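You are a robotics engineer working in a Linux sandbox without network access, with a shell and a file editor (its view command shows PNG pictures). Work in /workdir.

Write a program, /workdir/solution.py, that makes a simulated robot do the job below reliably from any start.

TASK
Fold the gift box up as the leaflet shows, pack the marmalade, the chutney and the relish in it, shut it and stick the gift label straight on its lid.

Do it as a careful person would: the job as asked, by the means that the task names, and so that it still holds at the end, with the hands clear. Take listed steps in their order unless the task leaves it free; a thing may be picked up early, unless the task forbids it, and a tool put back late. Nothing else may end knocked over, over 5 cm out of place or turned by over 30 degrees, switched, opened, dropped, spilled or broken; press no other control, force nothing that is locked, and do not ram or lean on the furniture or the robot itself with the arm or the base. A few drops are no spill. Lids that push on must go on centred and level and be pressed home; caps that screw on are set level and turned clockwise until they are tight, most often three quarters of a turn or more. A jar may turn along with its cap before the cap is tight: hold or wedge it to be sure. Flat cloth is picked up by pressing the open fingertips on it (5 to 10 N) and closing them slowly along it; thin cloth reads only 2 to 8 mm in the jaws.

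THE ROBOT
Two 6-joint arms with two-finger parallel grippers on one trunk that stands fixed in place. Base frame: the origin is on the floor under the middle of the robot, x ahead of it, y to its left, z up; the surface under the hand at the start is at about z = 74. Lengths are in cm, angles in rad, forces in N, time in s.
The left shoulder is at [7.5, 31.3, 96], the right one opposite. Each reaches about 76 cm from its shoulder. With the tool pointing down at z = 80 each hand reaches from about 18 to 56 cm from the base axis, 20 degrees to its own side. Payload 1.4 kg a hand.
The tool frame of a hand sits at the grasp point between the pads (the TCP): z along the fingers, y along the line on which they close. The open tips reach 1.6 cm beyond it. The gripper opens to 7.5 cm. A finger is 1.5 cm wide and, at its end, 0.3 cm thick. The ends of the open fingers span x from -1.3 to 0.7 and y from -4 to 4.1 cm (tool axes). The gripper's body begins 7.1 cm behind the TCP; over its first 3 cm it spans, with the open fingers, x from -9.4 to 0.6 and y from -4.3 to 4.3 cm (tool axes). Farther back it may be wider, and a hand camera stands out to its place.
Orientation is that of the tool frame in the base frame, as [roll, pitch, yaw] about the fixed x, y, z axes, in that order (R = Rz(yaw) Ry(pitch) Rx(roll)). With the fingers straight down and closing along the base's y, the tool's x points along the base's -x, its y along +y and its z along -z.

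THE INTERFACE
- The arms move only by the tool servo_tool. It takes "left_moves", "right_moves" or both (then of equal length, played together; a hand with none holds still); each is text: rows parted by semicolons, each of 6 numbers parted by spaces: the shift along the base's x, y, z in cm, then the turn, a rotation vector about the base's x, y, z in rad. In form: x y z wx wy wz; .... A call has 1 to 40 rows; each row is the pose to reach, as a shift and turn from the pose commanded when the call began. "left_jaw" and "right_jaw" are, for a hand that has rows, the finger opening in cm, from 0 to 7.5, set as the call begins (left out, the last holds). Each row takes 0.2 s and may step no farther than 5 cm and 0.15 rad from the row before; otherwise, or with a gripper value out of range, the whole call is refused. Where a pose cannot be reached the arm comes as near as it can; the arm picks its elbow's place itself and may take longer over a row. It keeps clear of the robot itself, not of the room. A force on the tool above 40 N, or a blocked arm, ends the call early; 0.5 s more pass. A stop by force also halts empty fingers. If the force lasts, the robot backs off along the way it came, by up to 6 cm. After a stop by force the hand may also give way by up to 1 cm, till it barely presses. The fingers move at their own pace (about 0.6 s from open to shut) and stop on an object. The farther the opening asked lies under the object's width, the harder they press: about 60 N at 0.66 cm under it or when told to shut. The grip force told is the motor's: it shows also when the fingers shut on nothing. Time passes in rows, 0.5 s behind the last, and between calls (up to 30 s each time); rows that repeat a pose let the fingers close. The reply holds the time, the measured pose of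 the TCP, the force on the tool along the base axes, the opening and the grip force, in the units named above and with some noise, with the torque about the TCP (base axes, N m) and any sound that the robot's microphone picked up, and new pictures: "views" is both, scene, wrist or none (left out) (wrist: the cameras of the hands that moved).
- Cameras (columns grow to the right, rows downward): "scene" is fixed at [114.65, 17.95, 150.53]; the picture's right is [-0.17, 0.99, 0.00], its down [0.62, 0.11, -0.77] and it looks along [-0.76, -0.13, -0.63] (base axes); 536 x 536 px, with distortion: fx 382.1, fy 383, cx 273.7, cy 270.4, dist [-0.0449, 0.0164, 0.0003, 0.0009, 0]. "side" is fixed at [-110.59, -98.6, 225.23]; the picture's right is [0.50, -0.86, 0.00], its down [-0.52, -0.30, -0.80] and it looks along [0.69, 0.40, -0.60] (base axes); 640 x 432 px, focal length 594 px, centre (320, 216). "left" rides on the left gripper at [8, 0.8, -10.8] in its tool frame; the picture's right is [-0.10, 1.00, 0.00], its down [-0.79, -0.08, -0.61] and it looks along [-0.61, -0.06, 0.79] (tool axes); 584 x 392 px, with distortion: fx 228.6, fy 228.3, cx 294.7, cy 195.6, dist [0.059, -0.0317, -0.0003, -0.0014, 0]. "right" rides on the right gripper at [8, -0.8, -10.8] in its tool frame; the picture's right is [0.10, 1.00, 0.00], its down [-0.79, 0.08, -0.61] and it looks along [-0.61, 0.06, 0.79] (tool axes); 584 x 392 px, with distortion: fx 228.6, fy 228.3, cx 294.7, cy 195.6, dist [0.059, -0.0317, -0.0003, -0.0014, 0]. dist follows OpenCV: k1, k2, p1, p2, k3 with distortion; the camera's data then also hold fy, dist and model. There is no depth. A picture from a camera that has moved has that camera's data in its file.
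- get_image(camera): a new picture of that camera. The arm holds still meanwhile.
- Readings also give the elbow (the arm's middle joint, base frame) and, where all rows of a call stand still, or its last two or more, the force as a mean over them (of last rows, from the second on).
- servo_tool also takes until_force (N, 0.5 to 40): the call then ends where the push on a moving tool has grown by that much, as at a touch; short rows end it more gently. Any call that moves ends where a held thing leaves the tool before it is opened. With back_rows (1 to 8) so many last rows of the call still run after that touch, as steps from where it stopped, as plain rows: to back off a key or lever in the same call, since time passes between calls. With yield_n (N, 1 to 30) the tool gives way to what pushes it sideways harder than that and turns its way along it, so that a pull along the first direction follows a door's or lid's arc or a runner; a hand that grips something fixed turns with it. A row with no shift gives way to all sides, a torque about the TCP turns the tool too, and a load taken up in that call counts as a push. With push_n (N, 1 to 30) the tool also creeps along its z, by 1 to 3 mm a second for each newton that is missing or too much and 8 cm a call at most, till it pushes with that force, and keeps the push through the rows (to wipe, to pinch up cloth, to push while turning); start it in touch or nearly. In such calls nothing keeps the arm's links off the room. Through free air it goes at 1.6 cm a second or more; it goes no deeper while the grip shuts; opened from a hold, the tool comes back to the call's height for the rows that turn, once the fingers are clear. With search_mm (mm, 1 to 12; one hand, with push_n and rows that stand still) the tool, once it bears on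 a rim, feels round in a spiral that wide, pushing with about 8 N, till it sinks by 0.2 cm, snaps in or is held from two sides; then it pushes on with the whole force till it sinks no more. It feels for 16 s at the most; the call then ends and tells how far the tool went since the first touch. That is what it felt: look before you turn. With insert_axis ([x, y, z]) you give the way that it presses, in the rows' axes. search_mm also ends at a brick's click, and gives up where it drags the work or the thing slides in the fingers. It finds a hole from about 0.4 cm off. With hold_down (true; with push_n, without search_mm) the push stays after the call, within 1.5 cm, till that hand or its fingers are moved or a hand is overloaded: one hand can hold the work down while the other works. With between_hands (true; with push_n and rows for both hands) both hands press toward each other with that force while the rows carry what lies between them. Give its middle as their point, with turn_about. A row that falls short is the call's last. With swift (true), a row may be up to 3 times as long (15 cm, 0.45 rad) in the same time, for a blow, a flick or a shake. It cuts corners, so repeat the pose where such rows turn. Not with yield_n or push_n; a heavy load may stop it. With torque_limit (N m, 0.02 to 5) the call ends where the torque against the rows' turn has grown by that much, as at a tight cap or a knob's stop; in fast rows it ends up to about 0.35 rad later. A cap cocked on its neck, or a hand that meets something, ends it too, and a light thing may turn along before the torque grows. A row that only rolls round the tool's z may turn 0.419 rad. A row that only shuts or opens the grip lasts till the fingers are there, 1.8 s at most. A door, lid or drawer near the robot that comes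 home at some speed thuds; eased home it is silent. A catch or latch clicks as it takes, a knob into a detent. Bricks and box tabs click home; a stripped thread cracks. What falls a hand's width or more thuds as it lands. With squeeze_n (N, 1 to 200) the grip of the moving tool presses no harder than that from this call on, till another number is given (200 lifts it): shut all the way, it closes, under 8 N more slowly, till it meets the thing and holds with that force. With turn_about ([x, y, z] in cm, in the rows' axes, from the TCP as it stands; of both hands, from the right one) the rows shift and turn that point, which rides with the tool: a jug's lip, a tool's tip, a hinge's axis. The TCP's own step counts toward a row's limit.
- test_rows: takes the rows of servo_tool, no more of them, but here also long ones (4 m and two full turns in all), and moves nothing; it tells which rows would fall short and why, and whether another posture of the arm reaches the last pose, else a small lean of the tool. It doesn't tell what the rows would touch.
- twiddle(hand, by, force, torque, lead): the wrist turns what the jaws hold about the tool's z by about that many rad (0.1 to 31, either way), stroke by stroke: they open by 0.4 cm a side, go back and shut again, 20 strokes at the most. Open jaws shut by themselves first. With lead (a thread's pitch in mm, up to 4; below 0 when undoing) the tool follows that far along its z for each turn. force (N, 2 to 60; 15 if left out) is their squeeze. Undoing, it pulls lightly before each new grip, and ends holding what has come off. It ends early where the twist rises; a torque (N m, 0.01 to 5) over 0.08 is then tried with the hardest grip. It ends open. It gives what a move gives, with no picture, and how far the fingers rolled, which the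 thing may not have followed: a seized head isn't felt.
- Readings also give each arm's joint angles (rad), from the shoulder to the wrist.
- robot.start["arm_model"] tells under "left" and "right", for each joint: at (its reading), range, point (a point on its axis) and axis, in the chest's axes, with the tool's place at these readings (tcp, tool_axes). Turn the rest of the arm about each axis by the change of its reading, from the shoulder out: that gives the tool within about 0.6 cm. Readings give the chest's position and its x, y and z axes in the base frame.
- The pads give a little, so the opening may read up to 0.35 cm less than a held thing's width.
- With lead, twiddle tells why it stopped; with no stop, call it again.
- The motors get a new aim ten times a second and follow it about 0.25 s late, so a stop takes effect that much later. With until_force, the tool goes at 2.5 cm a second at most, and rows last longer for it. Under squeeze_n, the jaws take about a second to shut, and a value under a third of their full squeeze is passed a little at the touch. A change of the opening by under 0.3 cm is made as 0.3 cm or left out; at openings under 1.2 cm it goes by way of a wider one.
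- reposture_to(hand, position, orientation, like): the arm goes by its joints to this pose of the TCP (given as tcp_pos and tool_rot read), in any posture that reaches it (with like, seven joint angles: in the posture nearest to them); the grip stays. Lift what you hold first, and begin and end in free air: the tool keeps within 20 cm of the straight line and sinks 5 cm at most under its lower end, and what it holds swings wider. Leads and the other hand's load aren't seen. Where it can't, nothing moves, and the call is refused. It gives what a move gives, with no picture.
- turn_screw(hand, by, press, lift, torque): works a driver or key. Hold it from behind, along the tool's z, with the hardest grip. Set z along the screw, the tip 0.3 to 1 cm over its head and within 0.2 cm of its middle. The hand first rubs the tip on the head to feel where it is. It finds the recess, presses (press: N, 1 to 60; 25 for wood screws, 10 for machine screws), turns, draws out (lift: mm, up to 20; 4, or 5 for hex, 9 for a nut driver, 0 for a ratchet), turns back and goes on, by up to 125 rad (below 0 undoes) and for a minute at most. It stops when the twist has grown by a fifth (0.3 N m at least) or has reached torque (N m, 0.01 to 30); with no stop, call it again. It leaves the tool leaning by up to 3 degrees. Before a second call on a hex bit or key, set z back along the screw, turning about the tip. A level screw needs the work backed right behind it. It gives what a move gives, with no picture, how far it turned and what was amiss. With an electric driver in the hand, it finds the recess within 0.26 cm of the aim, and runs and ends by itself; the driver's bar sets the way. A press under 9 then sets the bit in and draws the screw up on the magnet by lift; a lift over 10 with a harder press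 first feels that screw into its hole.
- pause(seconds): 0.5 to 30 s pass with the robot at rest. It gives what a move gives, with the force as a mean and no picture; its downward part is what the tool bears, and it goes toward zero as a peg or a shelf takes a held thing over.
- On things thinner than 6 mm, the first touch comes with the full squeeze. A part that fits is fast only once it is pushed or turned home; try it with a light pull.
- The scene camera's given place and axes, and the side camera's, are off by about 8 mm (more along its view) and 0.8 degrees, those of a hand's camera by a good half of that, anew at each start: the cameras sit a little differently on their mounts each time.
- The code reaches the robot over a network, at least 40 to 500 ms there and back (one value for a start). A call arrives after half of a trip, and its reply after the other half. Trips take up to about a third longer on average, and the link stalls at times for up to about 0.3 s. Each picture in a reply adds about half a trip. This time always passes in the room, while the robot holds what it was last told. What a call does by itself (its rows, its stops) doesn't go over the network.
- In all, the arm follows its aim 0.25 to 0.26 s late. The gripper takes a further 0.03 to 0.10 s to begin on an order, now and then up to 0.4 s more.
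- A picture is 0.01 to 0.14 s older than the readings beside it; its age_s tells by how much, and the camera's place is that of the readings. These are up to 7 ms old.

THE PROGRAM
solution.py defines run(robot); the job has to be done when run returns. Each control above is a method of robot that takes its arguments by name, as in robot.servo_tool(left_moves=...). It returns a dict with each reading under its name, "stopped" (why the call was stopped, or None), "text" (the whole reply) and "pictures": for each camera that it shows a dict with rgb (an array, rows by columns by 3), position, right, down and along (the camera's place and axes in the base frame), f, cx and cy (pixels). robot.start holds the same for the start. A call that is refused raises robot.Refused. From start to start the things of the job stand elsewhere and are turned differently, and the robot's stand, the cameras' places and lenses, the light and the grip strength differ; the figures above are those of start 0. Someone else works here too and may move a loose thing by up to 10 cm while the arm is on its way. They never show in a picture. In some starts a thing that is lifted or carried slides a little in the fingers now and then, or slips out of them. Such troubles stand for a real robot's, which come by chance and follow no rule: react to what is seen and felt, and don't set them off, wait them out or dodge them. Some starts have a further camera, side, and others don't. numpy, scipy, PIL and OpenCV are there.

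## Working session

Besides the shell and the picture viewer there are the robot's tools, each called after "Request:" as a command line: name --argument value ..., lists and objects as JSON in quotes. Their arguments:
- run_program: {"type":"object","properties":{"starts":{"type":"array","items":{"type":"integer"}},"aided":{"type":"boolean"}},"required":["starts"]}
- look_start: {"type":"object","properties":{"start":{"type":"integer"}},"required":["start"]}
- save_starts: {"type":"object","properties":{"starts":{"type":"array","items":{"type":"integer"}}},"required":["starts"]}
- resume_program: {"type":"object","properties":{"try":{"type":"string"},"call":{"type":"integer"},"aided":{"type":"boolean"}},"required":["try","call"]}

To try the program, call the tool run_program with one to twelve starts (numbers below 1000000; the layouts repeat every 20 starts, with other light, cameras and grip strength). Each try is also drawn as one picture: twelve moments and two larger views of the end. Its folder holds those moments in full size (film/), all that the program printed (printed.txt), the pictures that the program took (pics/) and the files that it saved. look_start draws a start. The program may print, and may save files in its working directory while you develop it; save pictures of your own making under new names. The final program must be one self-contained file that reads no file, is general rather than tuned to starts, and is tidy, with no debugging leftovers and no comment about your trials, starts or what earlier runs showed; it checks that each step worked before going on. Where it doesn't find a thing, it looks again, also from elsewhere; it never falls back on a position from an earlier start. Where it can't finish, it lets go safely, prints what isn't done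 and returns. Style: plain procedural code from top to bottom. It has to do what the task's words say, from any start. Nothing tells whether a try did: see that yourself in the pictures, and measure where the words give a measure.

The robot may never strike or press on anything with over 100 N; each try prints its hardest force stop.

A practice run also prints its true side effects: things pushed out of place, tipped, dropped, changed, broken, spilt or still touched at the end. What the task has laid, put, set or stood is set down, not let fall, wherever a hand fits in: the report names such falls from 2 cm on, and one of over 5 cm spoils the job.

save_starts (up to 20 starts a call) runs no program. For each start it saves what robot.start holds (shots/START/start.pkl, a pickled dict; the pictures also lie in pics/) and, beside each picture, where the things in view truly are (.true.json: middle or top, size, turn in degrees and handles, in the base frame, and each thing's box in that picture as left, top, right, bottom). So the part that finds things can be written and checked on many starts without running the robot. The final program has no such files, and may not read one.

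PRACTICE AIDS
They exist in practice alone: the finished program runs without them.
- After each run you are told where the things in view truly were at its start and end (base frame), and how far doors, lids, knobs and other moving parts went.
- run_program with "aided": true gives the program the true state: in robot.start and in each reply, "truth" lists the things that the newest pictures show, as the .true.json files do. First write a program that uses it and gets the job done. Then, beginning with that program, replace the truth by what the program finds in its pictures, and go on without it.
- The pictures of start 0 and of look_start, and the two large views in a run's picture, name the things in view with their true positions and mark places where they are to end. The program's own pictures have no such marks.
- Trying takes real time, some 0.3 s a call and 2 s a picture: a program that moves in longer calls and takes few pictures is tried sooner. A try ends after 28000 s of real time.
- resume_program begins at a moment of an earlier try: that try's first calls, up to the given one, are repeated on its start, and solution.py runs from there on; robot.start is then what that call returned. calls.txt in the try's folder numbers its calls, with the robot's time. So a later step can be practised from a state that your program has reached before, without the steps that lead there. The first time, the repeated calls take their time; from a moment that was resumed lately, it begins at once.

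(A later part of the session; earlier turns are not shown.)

View /workdir/v/a.png

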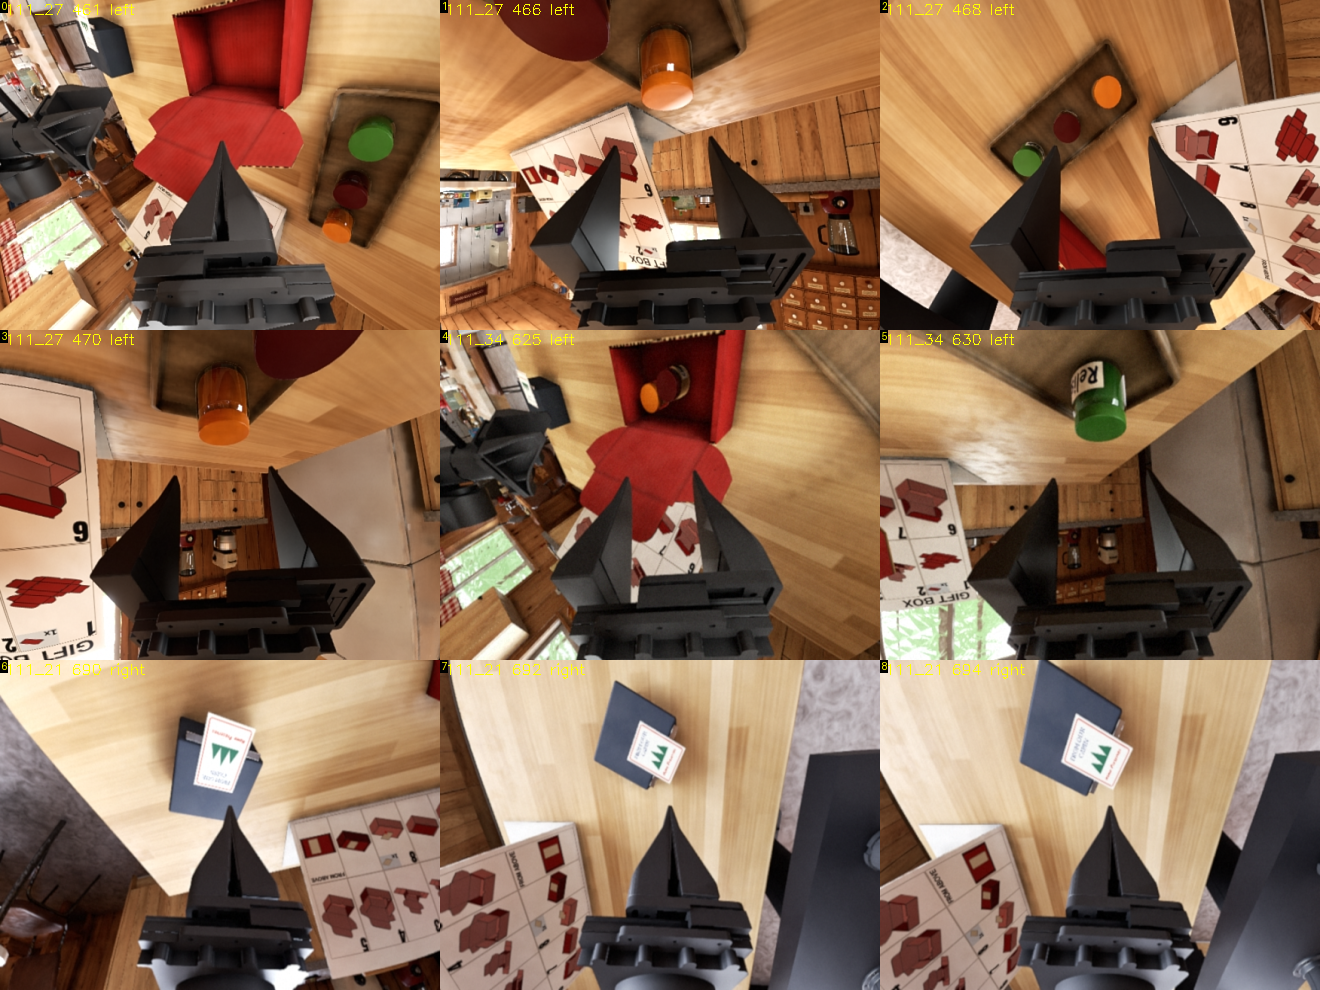

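```bash
cd /workdir && wc -l src/* && cat src/a_kin.py src/b_box.py src/c_ctl.py
```

```text
   150 src/a_kin.py
   254 src/b_box.py
   264 src/c_ctl.py
    59 src/d_cam.py
   186 src/e_see.py
    74 src/f_things.py
   251 src/f_track.py
   446 src/g_fold.py
    97 src/h_pack.py
   124 src/i_shut.py
    97 src/j_label.py
   189 src/k_job.py
   111 src/z_dbg.py
  2302 total
"""Folds the gift box, packs the three jars, shuts the lid and sticks the label on it."""
import re
from collections import namedtuple
from contextlib import suppress
from copy import deepcopy
from functools import lru_cache, partial
from itertools import groupby

import cv2
import numpy as np
from scipy.optimize import least_squares
from scipy.spatial.distance import cdist
from scipy.spatial.transform import Rotation

DEG = np.pi / 180
TABLE = 74.0
SIDE = {'left': 1, 'right': -1}
EX, EY, EZ = np.eye(3)
ZERO = np.zeros(3)
S = {}  # what is known of the robot and of the things on the table


class Trouble(Exception):
    """A step could not be done."""


# ---------------------------------------------------------------- poses

def unit(v):
    return np.asarray(v, float) / np.linalg.norm(v, axis=-1, keepdims=True)


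def wrap(angle):
    return (angle + np.pi) % (2 * np.pi) - np.pi


def turn(axis, angle):
    """Rotation matrix, or a stack of them, about a unit axis."""
    angle = np.asarray(angle, float)[..., None, None]
    K = np.array([[0, -axis[2], axis[1]], [axis[2], 0, -axis[0]], [-axis[1], axis[0], 0]])
    return np.eye(3) + np.sin(angle) * K + (1 - np.cos(angle)) * (K @ K)


def rotvec(v):
    return cv2.Rodrigues(np.asarray(v, float))[0]


def logrot(R):
    return Rotation.from_matrix(R).as_rotvec()


def pose(R, p):
    T = np.zeros(np.broadcast_shapes(np.shape(R)[:-2], np.shape(p)[:-1]) + (4, 4))
    T[..., :3, :3], T[..., :3, 3], T[..., 3, 3] = R, p, 1
    return T


def shift(p):
    return pose(np.eye(3), p)


def on_table(x, y, yaw):
    return pose(turn(EZ, yaw), [x, y, TABLE])


def heading(T):
    return np.arctan2(T[1, 0], T[0, 0])


def inv(T):
    return pose(T[:3, :3].T, -T[:3, :3].T @ T[:3, 3])


def apply(T, points):
    points = np.asarray(points, float)
    if T.ndim == 2:
        return (points.reshape(-1, 3) @ T[:3, :3].T + T[:3, 3]).reshape(points.shape)
    return points @ np.swapaxes(T[..., :3, :3], -1, -2) + (T[..., None, :3, 3] if points.ndim > 1 else T[..., :3, 3])


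def nudge(T, x):
    return T @ pose(rotvec(x[3:]), x[:3])


def placed(R, p, point):
    """The pose with axes R that has its own point at p."""
    return pose(R, p - R @ np.asarray(point, float))


# ---------------------------------------------------------------- the arms' kinematics

DOWN = np.diag([-1., 1., -1.])
TIP = np.array([0, 0, 1.6])
Q_LOW = np.array([-2.583, -1.536, 0.035, -1.536, 0.035, -2.059])
Q_HIGH = np.array([3.019, 2.059, 3.054, 1.536, 3.107, 2.059])
AXES = {hand: [-s * EZ, EY, EY, EY, s * EZ, -s * EX] for hand, s in SIDE.items()}
MASSES = [(1, 1.24, [0, 0, 13.2]), (2, 0.85, [12.2, 0, 5.4]), (3, 0.46, [5.8, 0, 3]), (4, 0.35, [3.5, 0, 0]), (5, 0.75, [9, 0, 0])]
STIFFNESS = np.array([8000., 8000, 8000, 1000, 1000, 1000])  # N cm per rad


def links(hand, q):
    """Frames of the six joints and of the tool."""
    places = [[6, 30 * SIDE[hand], 96], [2, 0, 0], [0, 0, 26.4], [24.5, 0, 6], [7.4, 0, 0], [0, 0, 0]]
    frames = [S[hand]['base']]
    for j, zero in enumerate([0, 0, np.pi / 2, 0, np.pi / 2, 0]):
        frames.append(frames[-1] @ pose(turn(AXES[hand][j], q[..., j] - zero), places[j]))
    return frames[1:] + [frames[-1] @ pose(turn(EY, np.pi / 2), [16.63, 0, -4.4])]


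def fk(hand, q):
    return links(hand, q)[-1]


def ik(hand, T):
    """Joint angles for tool poses, and the least margin to a limit (below 0: out of reach)."""
    s, T = SIDE[hand], inv(S[hand]['base']) @ T
    x, y, z = np.moveaxis(apply(T, [-4.4, 0, -16.63]) - [6, 30 * s, 96], -1, 0)
    yaw = np.arctan2(y, x)
    R = turn(EZ, -yaw) @ T[..., :3, :3] @ turn(EY, -np.pi / 2)
    pitch = wrap(np.arctan2(-R[..., 2, 0], R[..., 0, 0]) - np.pi / 2) + np.pi / 2
    aside = np.arcsin(np.clip(R[..., 1, 0], -1, 1))
    R = turn(EZ, -aside) @ turn(EY, -pitch) @ R
    roll = np.arctan2(R[..., 2, 1], R[..., 1, 1])
    out, up = np.hypot(x, y) - 2 - 7.4 * np.cos(pitch), z + 7.4 * np.sin(pitch)
    upper, fore, span = 26.4, np.hypot(24.5, 6), np.hypot(out, up)
    bend = np.arccos(np.clip((span ** 2 - upper ** 2 - fore ** 2) / (2 * upper * fore), -1, 1))
    shoulder = np.arctan2(out, up) - np.arctan2(fore * np.sin(bend), upper + fore * np.cos(bend))
    elbow = bend + np.arctan2(6, 24.5)
    q = np.stack([-s * yaw, shoulder, elbow, pitch - shoulder - elbow + np.pi / 2, np.pi / 2 + s * aside, -s * roll], -1)
    return q, np.minimum(np.minimum(q - Q_LOW, Q_HIGH - q).min(-1), (upper + fore - span) / 10)


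def give(hand, q, force, point):
    """How far the joints give when a point of the tool pushes with a force."""
    frames = links(hand, q)
    at = (frames[6][..., :3, :3] @ np.asarray(point)[..., None])[..., 0] + frames[6][..., :3, 3]
    torques = [(np.cross(at - T[..., :3, 3], force) * (T[..., :3, :3] @ axis)).sum(-1) for T, axis in zip(frames, AXES[hand])]
    return np.stack(torques, -1) / STIFFNESS


def gravity(hand, q):
    """Torques of the arm's own weight, in N m."""
    frames, torques = links(hand, q), np.zeros(6)
    for k, mass, middle in MASSES:
        for j in range(1, k + 1):
            axis, arm = frames[j][:3, :3] @ AXES[hand][j], apply(frames[k], middle) - frames[j][:3, 3]
            torques[j] += 0.0981 * mass * (arm[0] * axis[1] - arm[1] * axis[0])
    return torques


# ---------------------------------------------------------------- the blank
# The box's frame: x from the front wall to the back wall, y to the left, z up from the table.

CARD = 0.28
Panel = namedtuple('Panel', 'parent hinge out corners')  # as it lies flat: a point of its crease, the way from there, its outline


def whole(half):
    return half + [(x, -y) for x, y in half[::-1] if y]


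def cut_blank():
    panels = {'base': (None, (0, 0), EX, whole([(-5.65, 9.82), (5.65, 9.82)])),
              'front': ('base', (-5.65, 0), -EX, whole([(-12.1, 9.49), (-5.65, 9.49)])),
              'back': ('base', (5.65, 0), EX, whole([(5.65, 9.49), (12.13, 9.49)])),
              'lid': ('back', (12.13, 0), EX, whole([(12.13, 8.72), (23.13, 8.72)])),
              'tuck': ('lid', (23.13, 0), EX, whole([(23.13, 8.25), (26.9, 8.25), (27.9, 7.98), (28.63, 7.25), (28.9, 6.25)]))}
    ear = [(6.1, 9.49), (6.1, 14.25), (6.5, 14.67), (10.27, 14.67), (11.78, 12.1), (11.9, 9.49)]
    wing = [(12.4, 8.72), (12.85, 10.45), (13.9, 11.93), (15.4, 13.15), (17.1, 14.25), (20.42, 14.25), (22.4, 8.72)]
    for side, s in SIDE.items():
        for name, parent, x, corners in [('front ear', 'front', -5.65, [(-x, y) for x, y in ear[::-1]]), ('back ear', 'back', 5.65, ear), ('wing', 'lid', 12.13, wing),
                                         ('outer', 'base', 0, [(-5.77, 9.82), (-5.77, 16.33), (5.77, 16.33), (5.77, 9.82)]),
                                         ('top', side + ' outer', 0, [(-5.39, 16.33), (-5.39, 17), (5.39, 17), (5.39, 16.33)]),
                                         ('inner', side + ' top', 0, [(-5.39, 17), (-5.09, 23.2), (5.09, 23.2), (5.39, 17)])]:
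            panels[side + ' ' + name] = (parent, (x, s * corners[0][1]), s * EY, [(x, s * y) for x, y in corners[::s]])
    return {name: Panel(parent, np.r_[hinge, CARD / 2], out, np.array(corners)) for name, (parent, hinge, out, corners) in panels.items()}


PANELS = cut_blank()


@lru_cache(4096)
def hinged(name, degrees):
    panel = PANELS[name]
    return placed(turn([panel.out[1], -panel.out[0], 0], degrees * DEG), panel.hinge, panel.hinge)


def panel_frames(changes=None):
    """For each panel, the pose that takes it from the flat blank to where it is; changes may give other folds (degrees) and another 'box' pose."""
    folds = {**S['folds'], 'box': S['box'], **(changes or {})}
    frames = {None: folds['box']}
    for name, panel in PANELS.items():
        frames[name] = frames[panel.parent] @ hinged(name, folds[name])
    del frames[None]
    return frames


def crease(name, changes=None):
    """Frame on a panel's crease: x along the unfolded panel, y along the crease, z to the side that it folds to."""
    panel = PANELS[name]
    return panel_frames(changes)[panel.parent] @ pose(np.array([panel.out, np.cross(EZ, panel.out), EZ]).T, panel.hinge)


def lying(least=0.97):
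    """The panels that are about level."""
    return tuple(name for name, frame in panel_frames().items() if abs(frame[2, 2]) > least)


def folded(degrees):
    return turn(-EY, np.asarray(degrees) * DEG)


def edge_normals(corners):
    along = unit(np.roll(corners, -1, 0) - corners)
    return np.c_[-along[:, 1], along[:, 0]]


def outside(corners, points):
    """About how far points lie outside a convex, clockwise outline."""
    normals = edge_normals(corners)
    beyond = normals @ np.reshape(points[..., :2], (-1, 2)).T - (corners * normals).sum(1)[:, None]
    return beyond.max(0).reshape(points.shape[:-1])


def panel_length(name):
    return ((PANELS[name].corners - PANELS[name].hinge[:2]) @ PANELS[name].out[:2]).max()


def roll(side):
    """How far a side's inner wall is turned against its outer wall."""
    return S['folds'][side + ' top'] + S['folds'][side + ' inner']


def locked(side):
    return S[side]['clicked'] and S['folds'][side + ' outer'] > 75


def fast(name):
    """Whether a crease is held at a right angle by the locked sides."""
    side = name.split()[0]
    return all(map(locked, SIDE)) if name in ('front', 'back') else side in SIDE and locked(side) and 'wing' not in name


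def rest_after(name, degrees):
    """Where a panel springs back to from an angle."""
    return max(S['folds'][name], 0.58 * (degrees - 14)) if degrees >= 0 else min(S['folds'][name], 0.58 * (degrees + 14))


def resistance(name, degrees, farthest=None):
    """The torque, in N cm, with which a crease resists being held at an angle, also on the way back from a farther one; it softens as it takes a set."""
    panel, rest = PANELS[name], rest_after(name, farthest or degrees)
    return np.ptp(panel.corners @ panel.out[1::-1]) * (np.interp(abs(rest), [0, 27], [0.073, 0.0125]) * (degrees - rest) + 0.08 * np.sign(degrees - (farthest or rest)))


def note_fold(name, degrees):
    S['folds'][name] = rest_after(name, degrees)


# ---------------------------------------------------------------- room to move

def balls(xs, ys, zs, radius, margin):
    return [(x, y, z, radius, margin) for x in xs for y in ys for z in zs]


FINGER = np.array(balls([-.3, .3], [.15], [1.35], .3, .2) + balls([-1.1, -.4, .2], [.2], [.5], .4, .25) + balls([-2, -1, .1], [.35], [-.6], .5, .3)
                  + balls([-3.1, -1.6, -.1], [.5], [-1.9], .7, .4) + balls([-4.4, -2.4, -.4], [.85], [-3.3], 1, .5)
                  + balls([-6.6, -4.6, -2.6, -.7], [1.25], [-4.9], 1.3, .6) + balls([-8.2, -5.7, -3.2, -.9], [1.4], [-6.4], 1.6, .7))
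PALM = np.array(balls([-8, -5.6, -3.2, -.9], [-2.9, 0, 2.9], [-7.4], 1.7, .7) + balls([-4.4], [0], [-10.5, -13.5, -16.6], 3.3, .9)
                + balls([0, 2, 4, 6], [0], [-12.4], 1.2, .9) + balls([8.6], [0], [-11.8], 2.1, .9))
WRIST = np.array([(3.7, 0, 1, 3.6, 1.2), (3.2, 0, 6.5, 3.8, 1.2), (7.4, 0, 6.5, 4.1, 1.2)])
FOREARM = np.array([(0, 0, 0, 6.5, 1.2), (4.5, 0, 5, 5.2, 1.2), (24.5, 0, 6, 4.5, 1.2)] + balls([8, 12, 16, 20], [0], [6], 3.8, 1.2))
LOAD = np.array([(-4.4, 0, -12, 3.1, 1)])  # while the hand is empty, this ball lies within it
RADII, MARGINS = np.concatenate([FINGER, FINGER, PALM, LOAD, WRIST, FOREARM])[:, 3:].T
ON_FINGER = np.arange(len(RADII)) < 2 * len(FINGER)
ON_CAMERA = 2 * len(FINGER) + len(PALM) - 1
BULKY = (RADII > 0.9) | (RADII < 0.35)
Block = namedtuple('Block', 'pose low high')
TRUNK = [Block(np.eye(4), [-8, -43, 80], [17, 43, 86]), Block(np.eye(4), [-5, -5, 80], [5, 5, 200])]

# A tool pose, the jaws' opening, the push and the tool's point that gives it, the folds that differ there and the panels that the fingers may touch.
Step = namedtuple('Step', 'pose jaw force point folds touch', defaults=(0, ZERO, TIP, None, ()))


def other(hand):
    return 'left' if hand == 'right' else 'right'


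def body(hand, q, jaw):
    """Middles of the balls that cover the arm from its elbow on."""
    frames = links(hand, q)
    finger = FINGER[:, :3] + np.multiply.outer(jaw, EY / 2)[..., None, :]
    parts = [(6, finger), (6, finger * [1, -1, 1]), (6, PALM[:, :3]), (6, [S[hand]['load']]), (3, WRIST[:, :3]), (2, FOREARM[:, :3])]
    return np.concatenate([apply(frames[k], points) for k, points in parts], -2)


def block_distance(block, points):
    points = np.moveaxis(apply(inv(block.pose), points), -1, 0)
    beyond = np.array([np.maximum(low - part, part - high) for part, low, high in zip(points, block.low, block.high)])
    return np.sqrt((np.maximum(beyond, 0) ** 2).sum(0)) + np.minimum(beyond.max(0), 0)


def panel_distance(name, frame, points):
    points = apply(inv(frame), points)
    return np.hypot(np.maximum(outside(PANELS[name].corners, points), 0), points[..., 2] - CARD / 2) - CARD / 2


def arms_gap(middles, others):
    these = middles[..., BULKY, :]
    gaps = (cdist(others[BULKY], these.reshape(-1, 3)) - RADII[BULKY, None]).min(0)
    return (gaps.reshape(these.shape[:-1]) - RADII[BULKY]).min(-1)


def bodies(hand, step):
    """The arm's balls as they truly are and as they are commanded, and the least margin to a joint's limit."""
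    q, margin = ik(hand, step.pose)
    middles = body(hand, q, step.jaw)
    q = q - S[hand]['offset'] + (give(hand, q, step.force, step.point) if np.any(step.force) else 0)
    aimed = apply(inv(S[hand]['base']), body(hand, q, step.jaw))
    return middles, aimed, np.minimum(margin, np.minimum(q - Q_LOW, Q_HIGH - q).min(-1))


def arms_slack(these, those):
    return np.minimum(arms_gap(these[0], those[0]) - 1.5, arms_gap(these[1], those[1]) - 2.5)


def card_slack(middles, frames, touch):
    gaps = [panel_distance(name, frame, middles) + (name in touch) * ON_FINGER * 9 for name, frame in frames.items()]
    return (np.min(gaps, 0) - RADII - MARGINS).min(-1)


def slack(hand, step, alone=False):
    """Room to spare, in cm, for a step or a stack of like steps; below 0 the arm is too near to something or to a limit."""
    middles, aimed, margin = bodies(hand, step)
    gaps = np.min([middles[..., 2] - TABLE + 0.6 * ON_FINGER] + [block_distance(block, middles) - S['caution'] for block in S['blocks'].values()], 0)
    own = np.linalg.norm(aimed[..., ON_CAMERA, None, :] - aimed[..., -len(FOREARM):, :], axis=-1) - RADII[ON_CAMERA] - FOREARM[:, 3]
    borne = 1 - outside(S['table'], step.pose[..., :3, 3]) + 999 * (np.asarray(step.force)[..., 2] > -5)
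    return np.min([(gaps - RADII - MARGINS).min(-1), borne, card_slack(middles, panel_frames(step.folds), step.touch), 20 * margin - 1 - S['caution'], own.min(-1) - 0.5]
                  + [(block_distance(block, points) - RADII).min(-1) - 0.8 - S['caution'] for block in TRUNK for points in (middles, aimed)]
< truncated 84 characters >body'])]), 0)


def slack_of_reachable(hand, step, wanted=True, alone=False):
    spare = np.full(len(step.pose), -9.0)
    able = wanted & (ik(hand, step.pose)[1] > 0.04)
    if able.any():
        parts = [np.asarray(part)[able] if np.ndim(part) > plain else part for part, plain in zip(step, (2, 0, 1, 1))]
        spare[able] = slack(hand, Step(*parts, *step[4:]), alone)
    return spare


def tightness(spare):
    return np.exp(-2 * np.maximum(spare, -8))


def rate(hand, plans, alone):
    """The room that each of several plans with like steps has at each step; alone leaves the other arm aside."""
    spare = [np.zeros(len(plans))]
    for steps in zip(*plans):
        stack = Step(*(np.array(part) for part in list(zip(*steps))[:4]), *steps[0][4:])
        spare.append(slack_of_reachable(hand, stack, spare[-1] > -2, alone))
    return np.array(spare[1:])


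def joint_distance(a, b):
    return np.linalg.norm((a - b) * [40, 40, 35, 25, 20, 10], axis=-1)


def joint_line(a, b, spacing):
    return np.linspace(a, b, int(joint_distance(a, b) / spacing) + 2)[1:]


def find_way(hand, start, goal, jaw):
    """Joint angles to pass through on a free way: two random trees are grown till they meet, and the corners are cut."""
    def spare(q):
        return slack(hand, Step(fk(hand, q), jaw))
    ends = [(q, spare(q) - 0.15) for q in (start, goal)]

    def free(a, b):
        q = joint_line(a, b, 1.0)
        return (spare(q) >= np.min([np.minimum(room + 0.06 * joint_distance(q, end), 1.0) for end, room in ends], 0)).all()
    if free(start, goal):
        return [goal]
    chance = np.random.default_rng(0)
    trees = [[[start]], [[goal]]]
    for count in range(3000):
        tree, far_tree = trees[count % 2], trees[1 - count % 2]
        branch = tree[chance.integers(len(tree))]
        size = chance.choice([2, 5, 10])
        T = fk(hand, branch[-1])
        q, margin = ik(hand, pose(rotvec(chance.normal(0, 0.03 * size, 3)) @ T[:3, :3], T[:3, 3] + size * (chance.normal(0, 0.7, 3) + 0.6 * EZ)))
        if margin < 0.1 or not free(branch[-1], q):
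            continue
        tree.append(branch + [q])
        for far in sorted(far_tree, key=lambda far: joint_distance(far[-1], q))[:3]:
            if free(q, far[-1]):
                way = (tree[-1] + far[::-1])[::-1 if count % 2 else 1]
                short, at = [], 0
                while at < len(way) - 1:
                    at = next(k for k in range(len(way) - 1, at, -1) if k == at + 1 or free(way[at], way[k]))
                    short.append(way[at])
                return short
    raise Trouble('the %s hand finds no free way' % hand)


# ---------------------------------------------------------------- moving the soft arms

FLEX = np.array([0, 0.03, 0.01, 0.19, 0.26, 0]) * DEG  # bend that the motors don't read, per N m
PLAY = np.array([0.17, 0.03, 0.03, 0.11, 0.15, 0]) * DEG  # and play that they don't read
DRAG = np.array([0.35, 1.15, 1.05, 0.85, 0.95, 0.87]) * DEG  # how far friction keeps each joint behind its aim


def motor_angles(hand):
    return np.delete(np.array(S['reply'][hand + '_joint angles']), 2)


def unread(hand, q):
    torques = gravity(hand, q)
    return S[hand]['offset'] + FLEX * torques + PLAY * np.r_[-S[hand]['swung'], np.tanh(20 * torques[1:])]


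def true_angles(hand):
    q = motor_angles(hand)
    return q + unread(hand, q)


def where(hand):
    return fk(hand, true_angles(hand)) if S['robot'] else S[hand]['goal'].pose


def as_read(hand, q):
    return inv(S[hand]['base']) @ fk(hand, q)


def opening(hand):
    return S['reply'][hand + '_finger_gap'] if S['robot'] else S[hand]['goal'].jaw


def check(condition, complaint):
    """In a rehearsal, all goes as planned."""
    if S['robot'] and not condition:
        raise Trouble(complaint)


def set_goal(hand, step):
    S[hand].update(goal=step, body=bodies(hand, step))


def anchor(hand):
    """Gives the arm its present pose as an absolute aim, so that later rows start from a known pose."""
    q = np.clip(motor_angles(hand), Q_LOW + 0.02, Q_HIGH - 0.02)
    T = as_read(hand, q)
    with suppress(S['robot'].Refused):
        S['reply'] = S['robot'].reposture_to(hand=hand, position=T[:3, 3].tolist(), like=np.insert(q, 2, 0).tolist(),
                                             orientation=Rotation.from_matrix(T[:3, :3]).as_euler('xyz').tolist())
    S[hand].update(aim=T, want=q, way=np.zeros(6))
    set_goal(hand, S[hand]['goal']._replace(pose=where(hand), force=ZERO))


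def begin(robot):
    start = robot.start
    cameras = {name: camera_pose(picture) for name, picture in start['pictures'].items()}
    S.update(robot=robot, reply=start, cameras=cameras, caution=0, retry=0, tries=[], patience=4, views=[], blocks={}, table=rectangle(0, 99, 99), folds=dict.fromkeys(PANELS, 0), most=dict.fromkeys(PANELS, 0))
    for hand in SIDE:
        T = pose(Rotation.from_euler('xyz', start[hand + '_tool_rot']).as_matrix(), start[hand + '_tcp_pos'])
        S[hand] = dict(offset=np.zeros(6), base=np.eye(4), stand=np.eye(4), swung=0, mount=inv(T) @ cameras.pop(hand), drag=DRAG, bias=np.zeros(6),
                       goal=Step(T, opening(hand)), holding=False, laden=False, clicked=False, load=LOAD[0, :3])
        anchor(hand)


def between(A, B, t):
    return placed(rotvec(t * logrot(B[:3, :3] @ A[:3, :3].T)) @ A[:3, :3], (1 - t) * apply(A, TIP) + t * apply(B, TIP), TIP)


def apart(A, B):
    return max(np.linalg.norm(apply(A, p) - apply(B, p)) for p in (TIP, ZERO)), np.linalg.norm(logrot(B[:3, :3] @ A[:3, :3].T))


def aim_for(hand, T, force, point):
    """The pose to command so that the tool truly comes to T against the joints' friction and pushes with force."""
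    arm = S[hand]
    q = ik(hand, T)[0]
    q = q - unread(hand, q) + give(hand, q, force, point)
    change = (q - arm['want']) / (0.15 * DEG)
    arm.update(way=np.clip(arm['way'] + change, -1, 1), swung=np.clip(arm['swung'] + 0.3 * change[0], -1, 1), want=q)
    drag = arm['drag'] * [1, 0.28 + 0.1 * abs(gravity(hand, q)[1]), 1, 1, 1, 1]
    return as_read(hand, np.clip(q + arm['way'] * drag + arm['bias'], Q_LOW + 0.005, Q_HIGH - 0.005))


def rows_to(aims):
    """The aims of each hand, with as many aims between them as the limits on a row ask for."""
    rows = {hand: [S[hand]['aim']] for hand in aims}
    for together in zip(*aims.values()):
        count = max(int(max(length / 4.6, angle / 0.145)) + 1 for length, angle in (apart(rows[hand][-1], T) for hand, T in zip(aims, together)))
        for hand, T in zip(aims, together):
            rows[hand] += [between(rows[hand][-1], T, (k + 1) / count) for k in range(count)]
    return {hand: poses[1:] for hand, poses in rows.items()}


def send(aims, **options):
    """Plays lists of aims, one list for each hand. Card that only brushes past both fingers can stop a call, which is then taken up again."""
    actor = S[next(iter(aims))]
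    while S['robot'] and all(aims.values()):
        rows = rows_to(aims)
        for hand in rows:
            start, part = S[hand]['aim'], rows[hand][:40]
            options[hand + '_moves'] = '; '.join(' '.join('%.5f' % v for v in np.r_[T[:3, 3] - start[:3, 3], logrot(T[:3, :3] @ start[:3, :3].T)]) for T in part)
            S[hand]['aim'] = part[-1]
        reply = S['reply'] = S['robot'].servo_tool(**options)
        stop, done = reply['stopped'], 40
        actor['clicked'] |= 'click' in reply['text']
        if any(float(cm) + 8 * float(rad) > 1.5 for cm, rad in re.findall(r'short by ([\d.]+) cm and ([\d.]+) rad', reply['text'])):
            stop = 'out of reach'
        if stop:
            rows = {hand: rows.get(hand, [S[hand]['aim']] * max(map(len, rows.values()))) for hand in SIDE}
            goals = {hand: S[hand]['goal'] for hand in SIDE}
            for hand in SIDE:
                anchor(hand)
            lost = re.search(r'(\d*) \((\w+) hand\): the held thing left', stop)
            if not lost or S[lost[2]]['laden']:
                raise Trouble('a move ended early: ' + stop)
            done = int(lost[1] or len(part)) - 1
            for hand in SIDE:
                set_goal(hand, goals[hand])
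        aims = {hand: poses[done:] for hand, poses in rows.items()}


def move(ways, pace=1.0, spin=0.035, rest=1, **options):
    """Takes hands through lists of steps, at pace cm and spin rad a row; the jaws go to the last step's opening at once. A hand that holds the box pushes back."""
    if not S['robot']:
        for hand, steps in ways.items():
            set_goal(hand, steps[-1])
        return
    for hand, steps in list(ways.items()):
        holder = S[other(hand)]
        if holder['holding'] and not holder['goal'].jaw and any(np.any(step.force) for step in steps + [S[hand]['goal']]):
            ways.setdefault(other(hand), [holder['goal']._replace(force=np.r_[-step.force[:2], holder['goal'].force[2]]) for step in steps])
    aims = {hand: [] for hand in ways}
    for hand in ways:
        S[hand]['want'] = motor_angles(hand)
        if ways[hand][-1].jaw != S[hand]['goal'].jaw:
            options[hand + '_jaw'] = float(np.clip(ways[hand][-1].jaw, 0, 7.5))
    for together in zip(*ways.values()):
        legs = [(hand, S[hand]['goal'], step) for hand, step in zip(ways, together)]
        count = max(int(max(*np.divide(apart(a.pose, b.pose), [pace, spin]), np.linalg.norm(b.force - a.force) / 3) - 1e-6) + 1 for _, a, b in legs)
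        for hand, a, b in legs:
            aims[hand] += [aim_for(hand, between(a.pose, b.pose, t), a.force + t * (b.force - a.force), b.point) for t in np.arange(1, count + 1) / count]
            set_goal(hand, b)
    send({hand: rows + rows[-1:] * rest for hand, rows in aims.items()}, **options)


def play(hand, steps, **options):
    """Takes a hand through steps, with a call for each opening of the jaws."""
    for _, part in groupby(steps, lambda step: step.jaw):
        move({hand: list(part)}, **options)


def set_jaw(hand, jaw, rows=3, **options):
    """Moves the fingers alone."""
    set_goal(hand, S[hand]['goal']._replace(jaw=jaw))
    send({hand: [S[hand]['aim']] * rows}, **{hand + '_jaw': float(np.clip(jaw, 0, 7.5))}, **options)


def let_go(hand):
    """Takes a hand off the card that it presses or grips."""
    arm, goal = S[hand], S[hand]['goal']
    arm['holding'] = False
    if (goal.touch or np.any(goal.force)) and not arm['laden']:
        jaw = max(goal.jaw, 3.5 * bool(goal.touch))
        if jaw > goal.jaw or np.any(goal.force):
            move({hand: [Step(goal.pose, jaw)]}, rest=0, squeeze_n=200)
        ends = np.array([shift(far * unit(up * EZ - goal.pose[:3, 2])) @ goal.pose for far in (4, 8) for up in (0, 0.5, 3)])
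        room = slack(hand, Step(np.r_[ends, [goal.pose]], jaw))
        if min(room[-1], slack(hand, Step(goal.pose))) < 0.2:
            move({hand: [Step(ends[np.argmax(np.minimum(room[:-1], 0.2))], jaw)]}, rest=0)
        set_goal(hand, Step(*arm['goal'][:2]))


def route(hand, step):
    """Joint angles, one set for each row, that take a hand through free air to a step."""
    way = [true_angles(hand)]
    way += find_way(hand, way[0], ik(hand, step.pose)[0], step.jaw)
    rows = [way[:1]]
    for a, b in zip(way, way[1:]):
        poses = fk(hand, np.linspace(a, b, 13))
        paces = np.interp(apply(poses, TIP)[1:, 2] - TABLE, [1.5, 5], [1.5, 4])
        spent = np.cumsum([0] + [max(np.divide(apart(*pair), [pace, 0.135])) + 1e-6 for pace, *pair in zip(paces, poses, poses[1:])])
        rows += [a + np.outer(np.interp(np.linspace(0, spent[-1], int(spent[-1]) + 2)[1:], spent, np.linspace(0, 1, 13)), b - a), [b]]
    return np.concatenate(rows)


def stagger(routes, jaws):
    """Routes of one length, in which the second hand sets out as early as it safely may."""
    (first, these), (second, those) = routes.items()
    gaps = np.array([arms_gap(body(second, those, jaws[second]), middles) for middles in body(first, these, jaws[first])])
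    for wait in range(len(these)):
        times = np.arange(max(len(these), wait + len(those)))
        i, j = np.minimum(times, len(these) - 1), np.clip(times - wait, 0, len(those) - 1)
        if (gaps[i, j] > 6)[(i < len(these) - 1) & (j > 0)].all():
            return {first: these[i], second: those[j]}


def hindered(hand, steps):
    return min(arms_slack(bodies(hand, step), S[other(hand)]['body']) for step in steps) < 1.5


def busy(hand):
    return S[hand]['laden'] or bool(S[hand]['goal'].touch) or np.any(S[hand]['goal'].force)


def travel(plans):
    """Takes hands through free air to the first of their steps, and an idle hand out of the way of those steps."""
    hands = sorted(plans, key=lambda hand: hindered(hand, plans[hand][:1]))
    for hand in hands:
        let_go(hand)
        S[hand]['base'] = S[hand]['stand']
    if not busy(other(hands[0])) and hindered(hands[0], plans[hands[0]][:1 if hands[1:] else None]):
        park(other(hands[0]))
    starts, jaws, routes = {hand: Step(where(hand), S[hand]['goal'].jaw) for hand in hands}, {hand: plans[hand][0].jaw for hand in hands}, {}
    for hand in hands:
        routes[hand] = S['robot'] and route(hand, plans[hand][0])
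        set_goal(hand, Step(*plans[hand][0][:2]))
    if S['robot']:
        for hand in hands:
            set_goal(hand, starts[hand])
        rows = stagger(routes, jaws) if hands[1:] else routes
        move({hand: [Step(T, jaws[hand]) for T in fk(hand, rows[hand][1:])] for hand in hands}, pace=4.5, spin=0.145, rest=0, squeeze_n=200)
        for hand in hands:
            learn_friction(hand, routes[hand][-1] - routes[hand][-5:][0])


def carry(hand, steps, load):
    """Travels with a thing in the fingers; load is its middle in the tool's frame."""
    S[hand]['load'] = load
    try:
        travel({hand: [step._replace(jaw=0) for step in steps]})
    finally:
        S[hand]['load'] = LOAD[0, :3]


def learn_friction(hand, moved):
    """Adapts the model of the joints' friction to where a free move has ended."""
    arm = S[hand]
    miss = np.clip(arm['want'] - motor_angles(hand), -0.8 * DEG, 0.8 * DEG) * (arm['way'] * moved > 2 * DEG)
    arm['drag'] = np.clip(arm['drag'] + 0.15 * miss * arm['way'], 0.5 * DRAG, 1.7 * DRAG)
    arm['bias'] = np.clip(arm['bias'] + 0.15 * miss, -0.5 * DEG, 0.5 * DEG)


def parked(hand):
    return Step(pose(DOWN, [30, 38 * SIDE[hand], 98]), S[hand]['goal'].jaw)


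def park(hand):
    travel({hand: [parked(hand)]})


def lag(hand):
    goal = S[hand]['goal']
    return apply(goal.pose, goal.point) - apply(where(hand), goal.point)


def follow(hand, steps, act=play, **options):
    """Takes a hand through steps one by one, pushing the harder the more it has fallen behind."""
    extra = ZERO
    for step in steps:
        act(hand, [step._replace(force=step.force + extra)], rest=0, **options)
        extra = 0.9 * extra + 1.6 * lag(hand)
        extra = extra / max(1, np.linalg.norm(extra) / 6)
```

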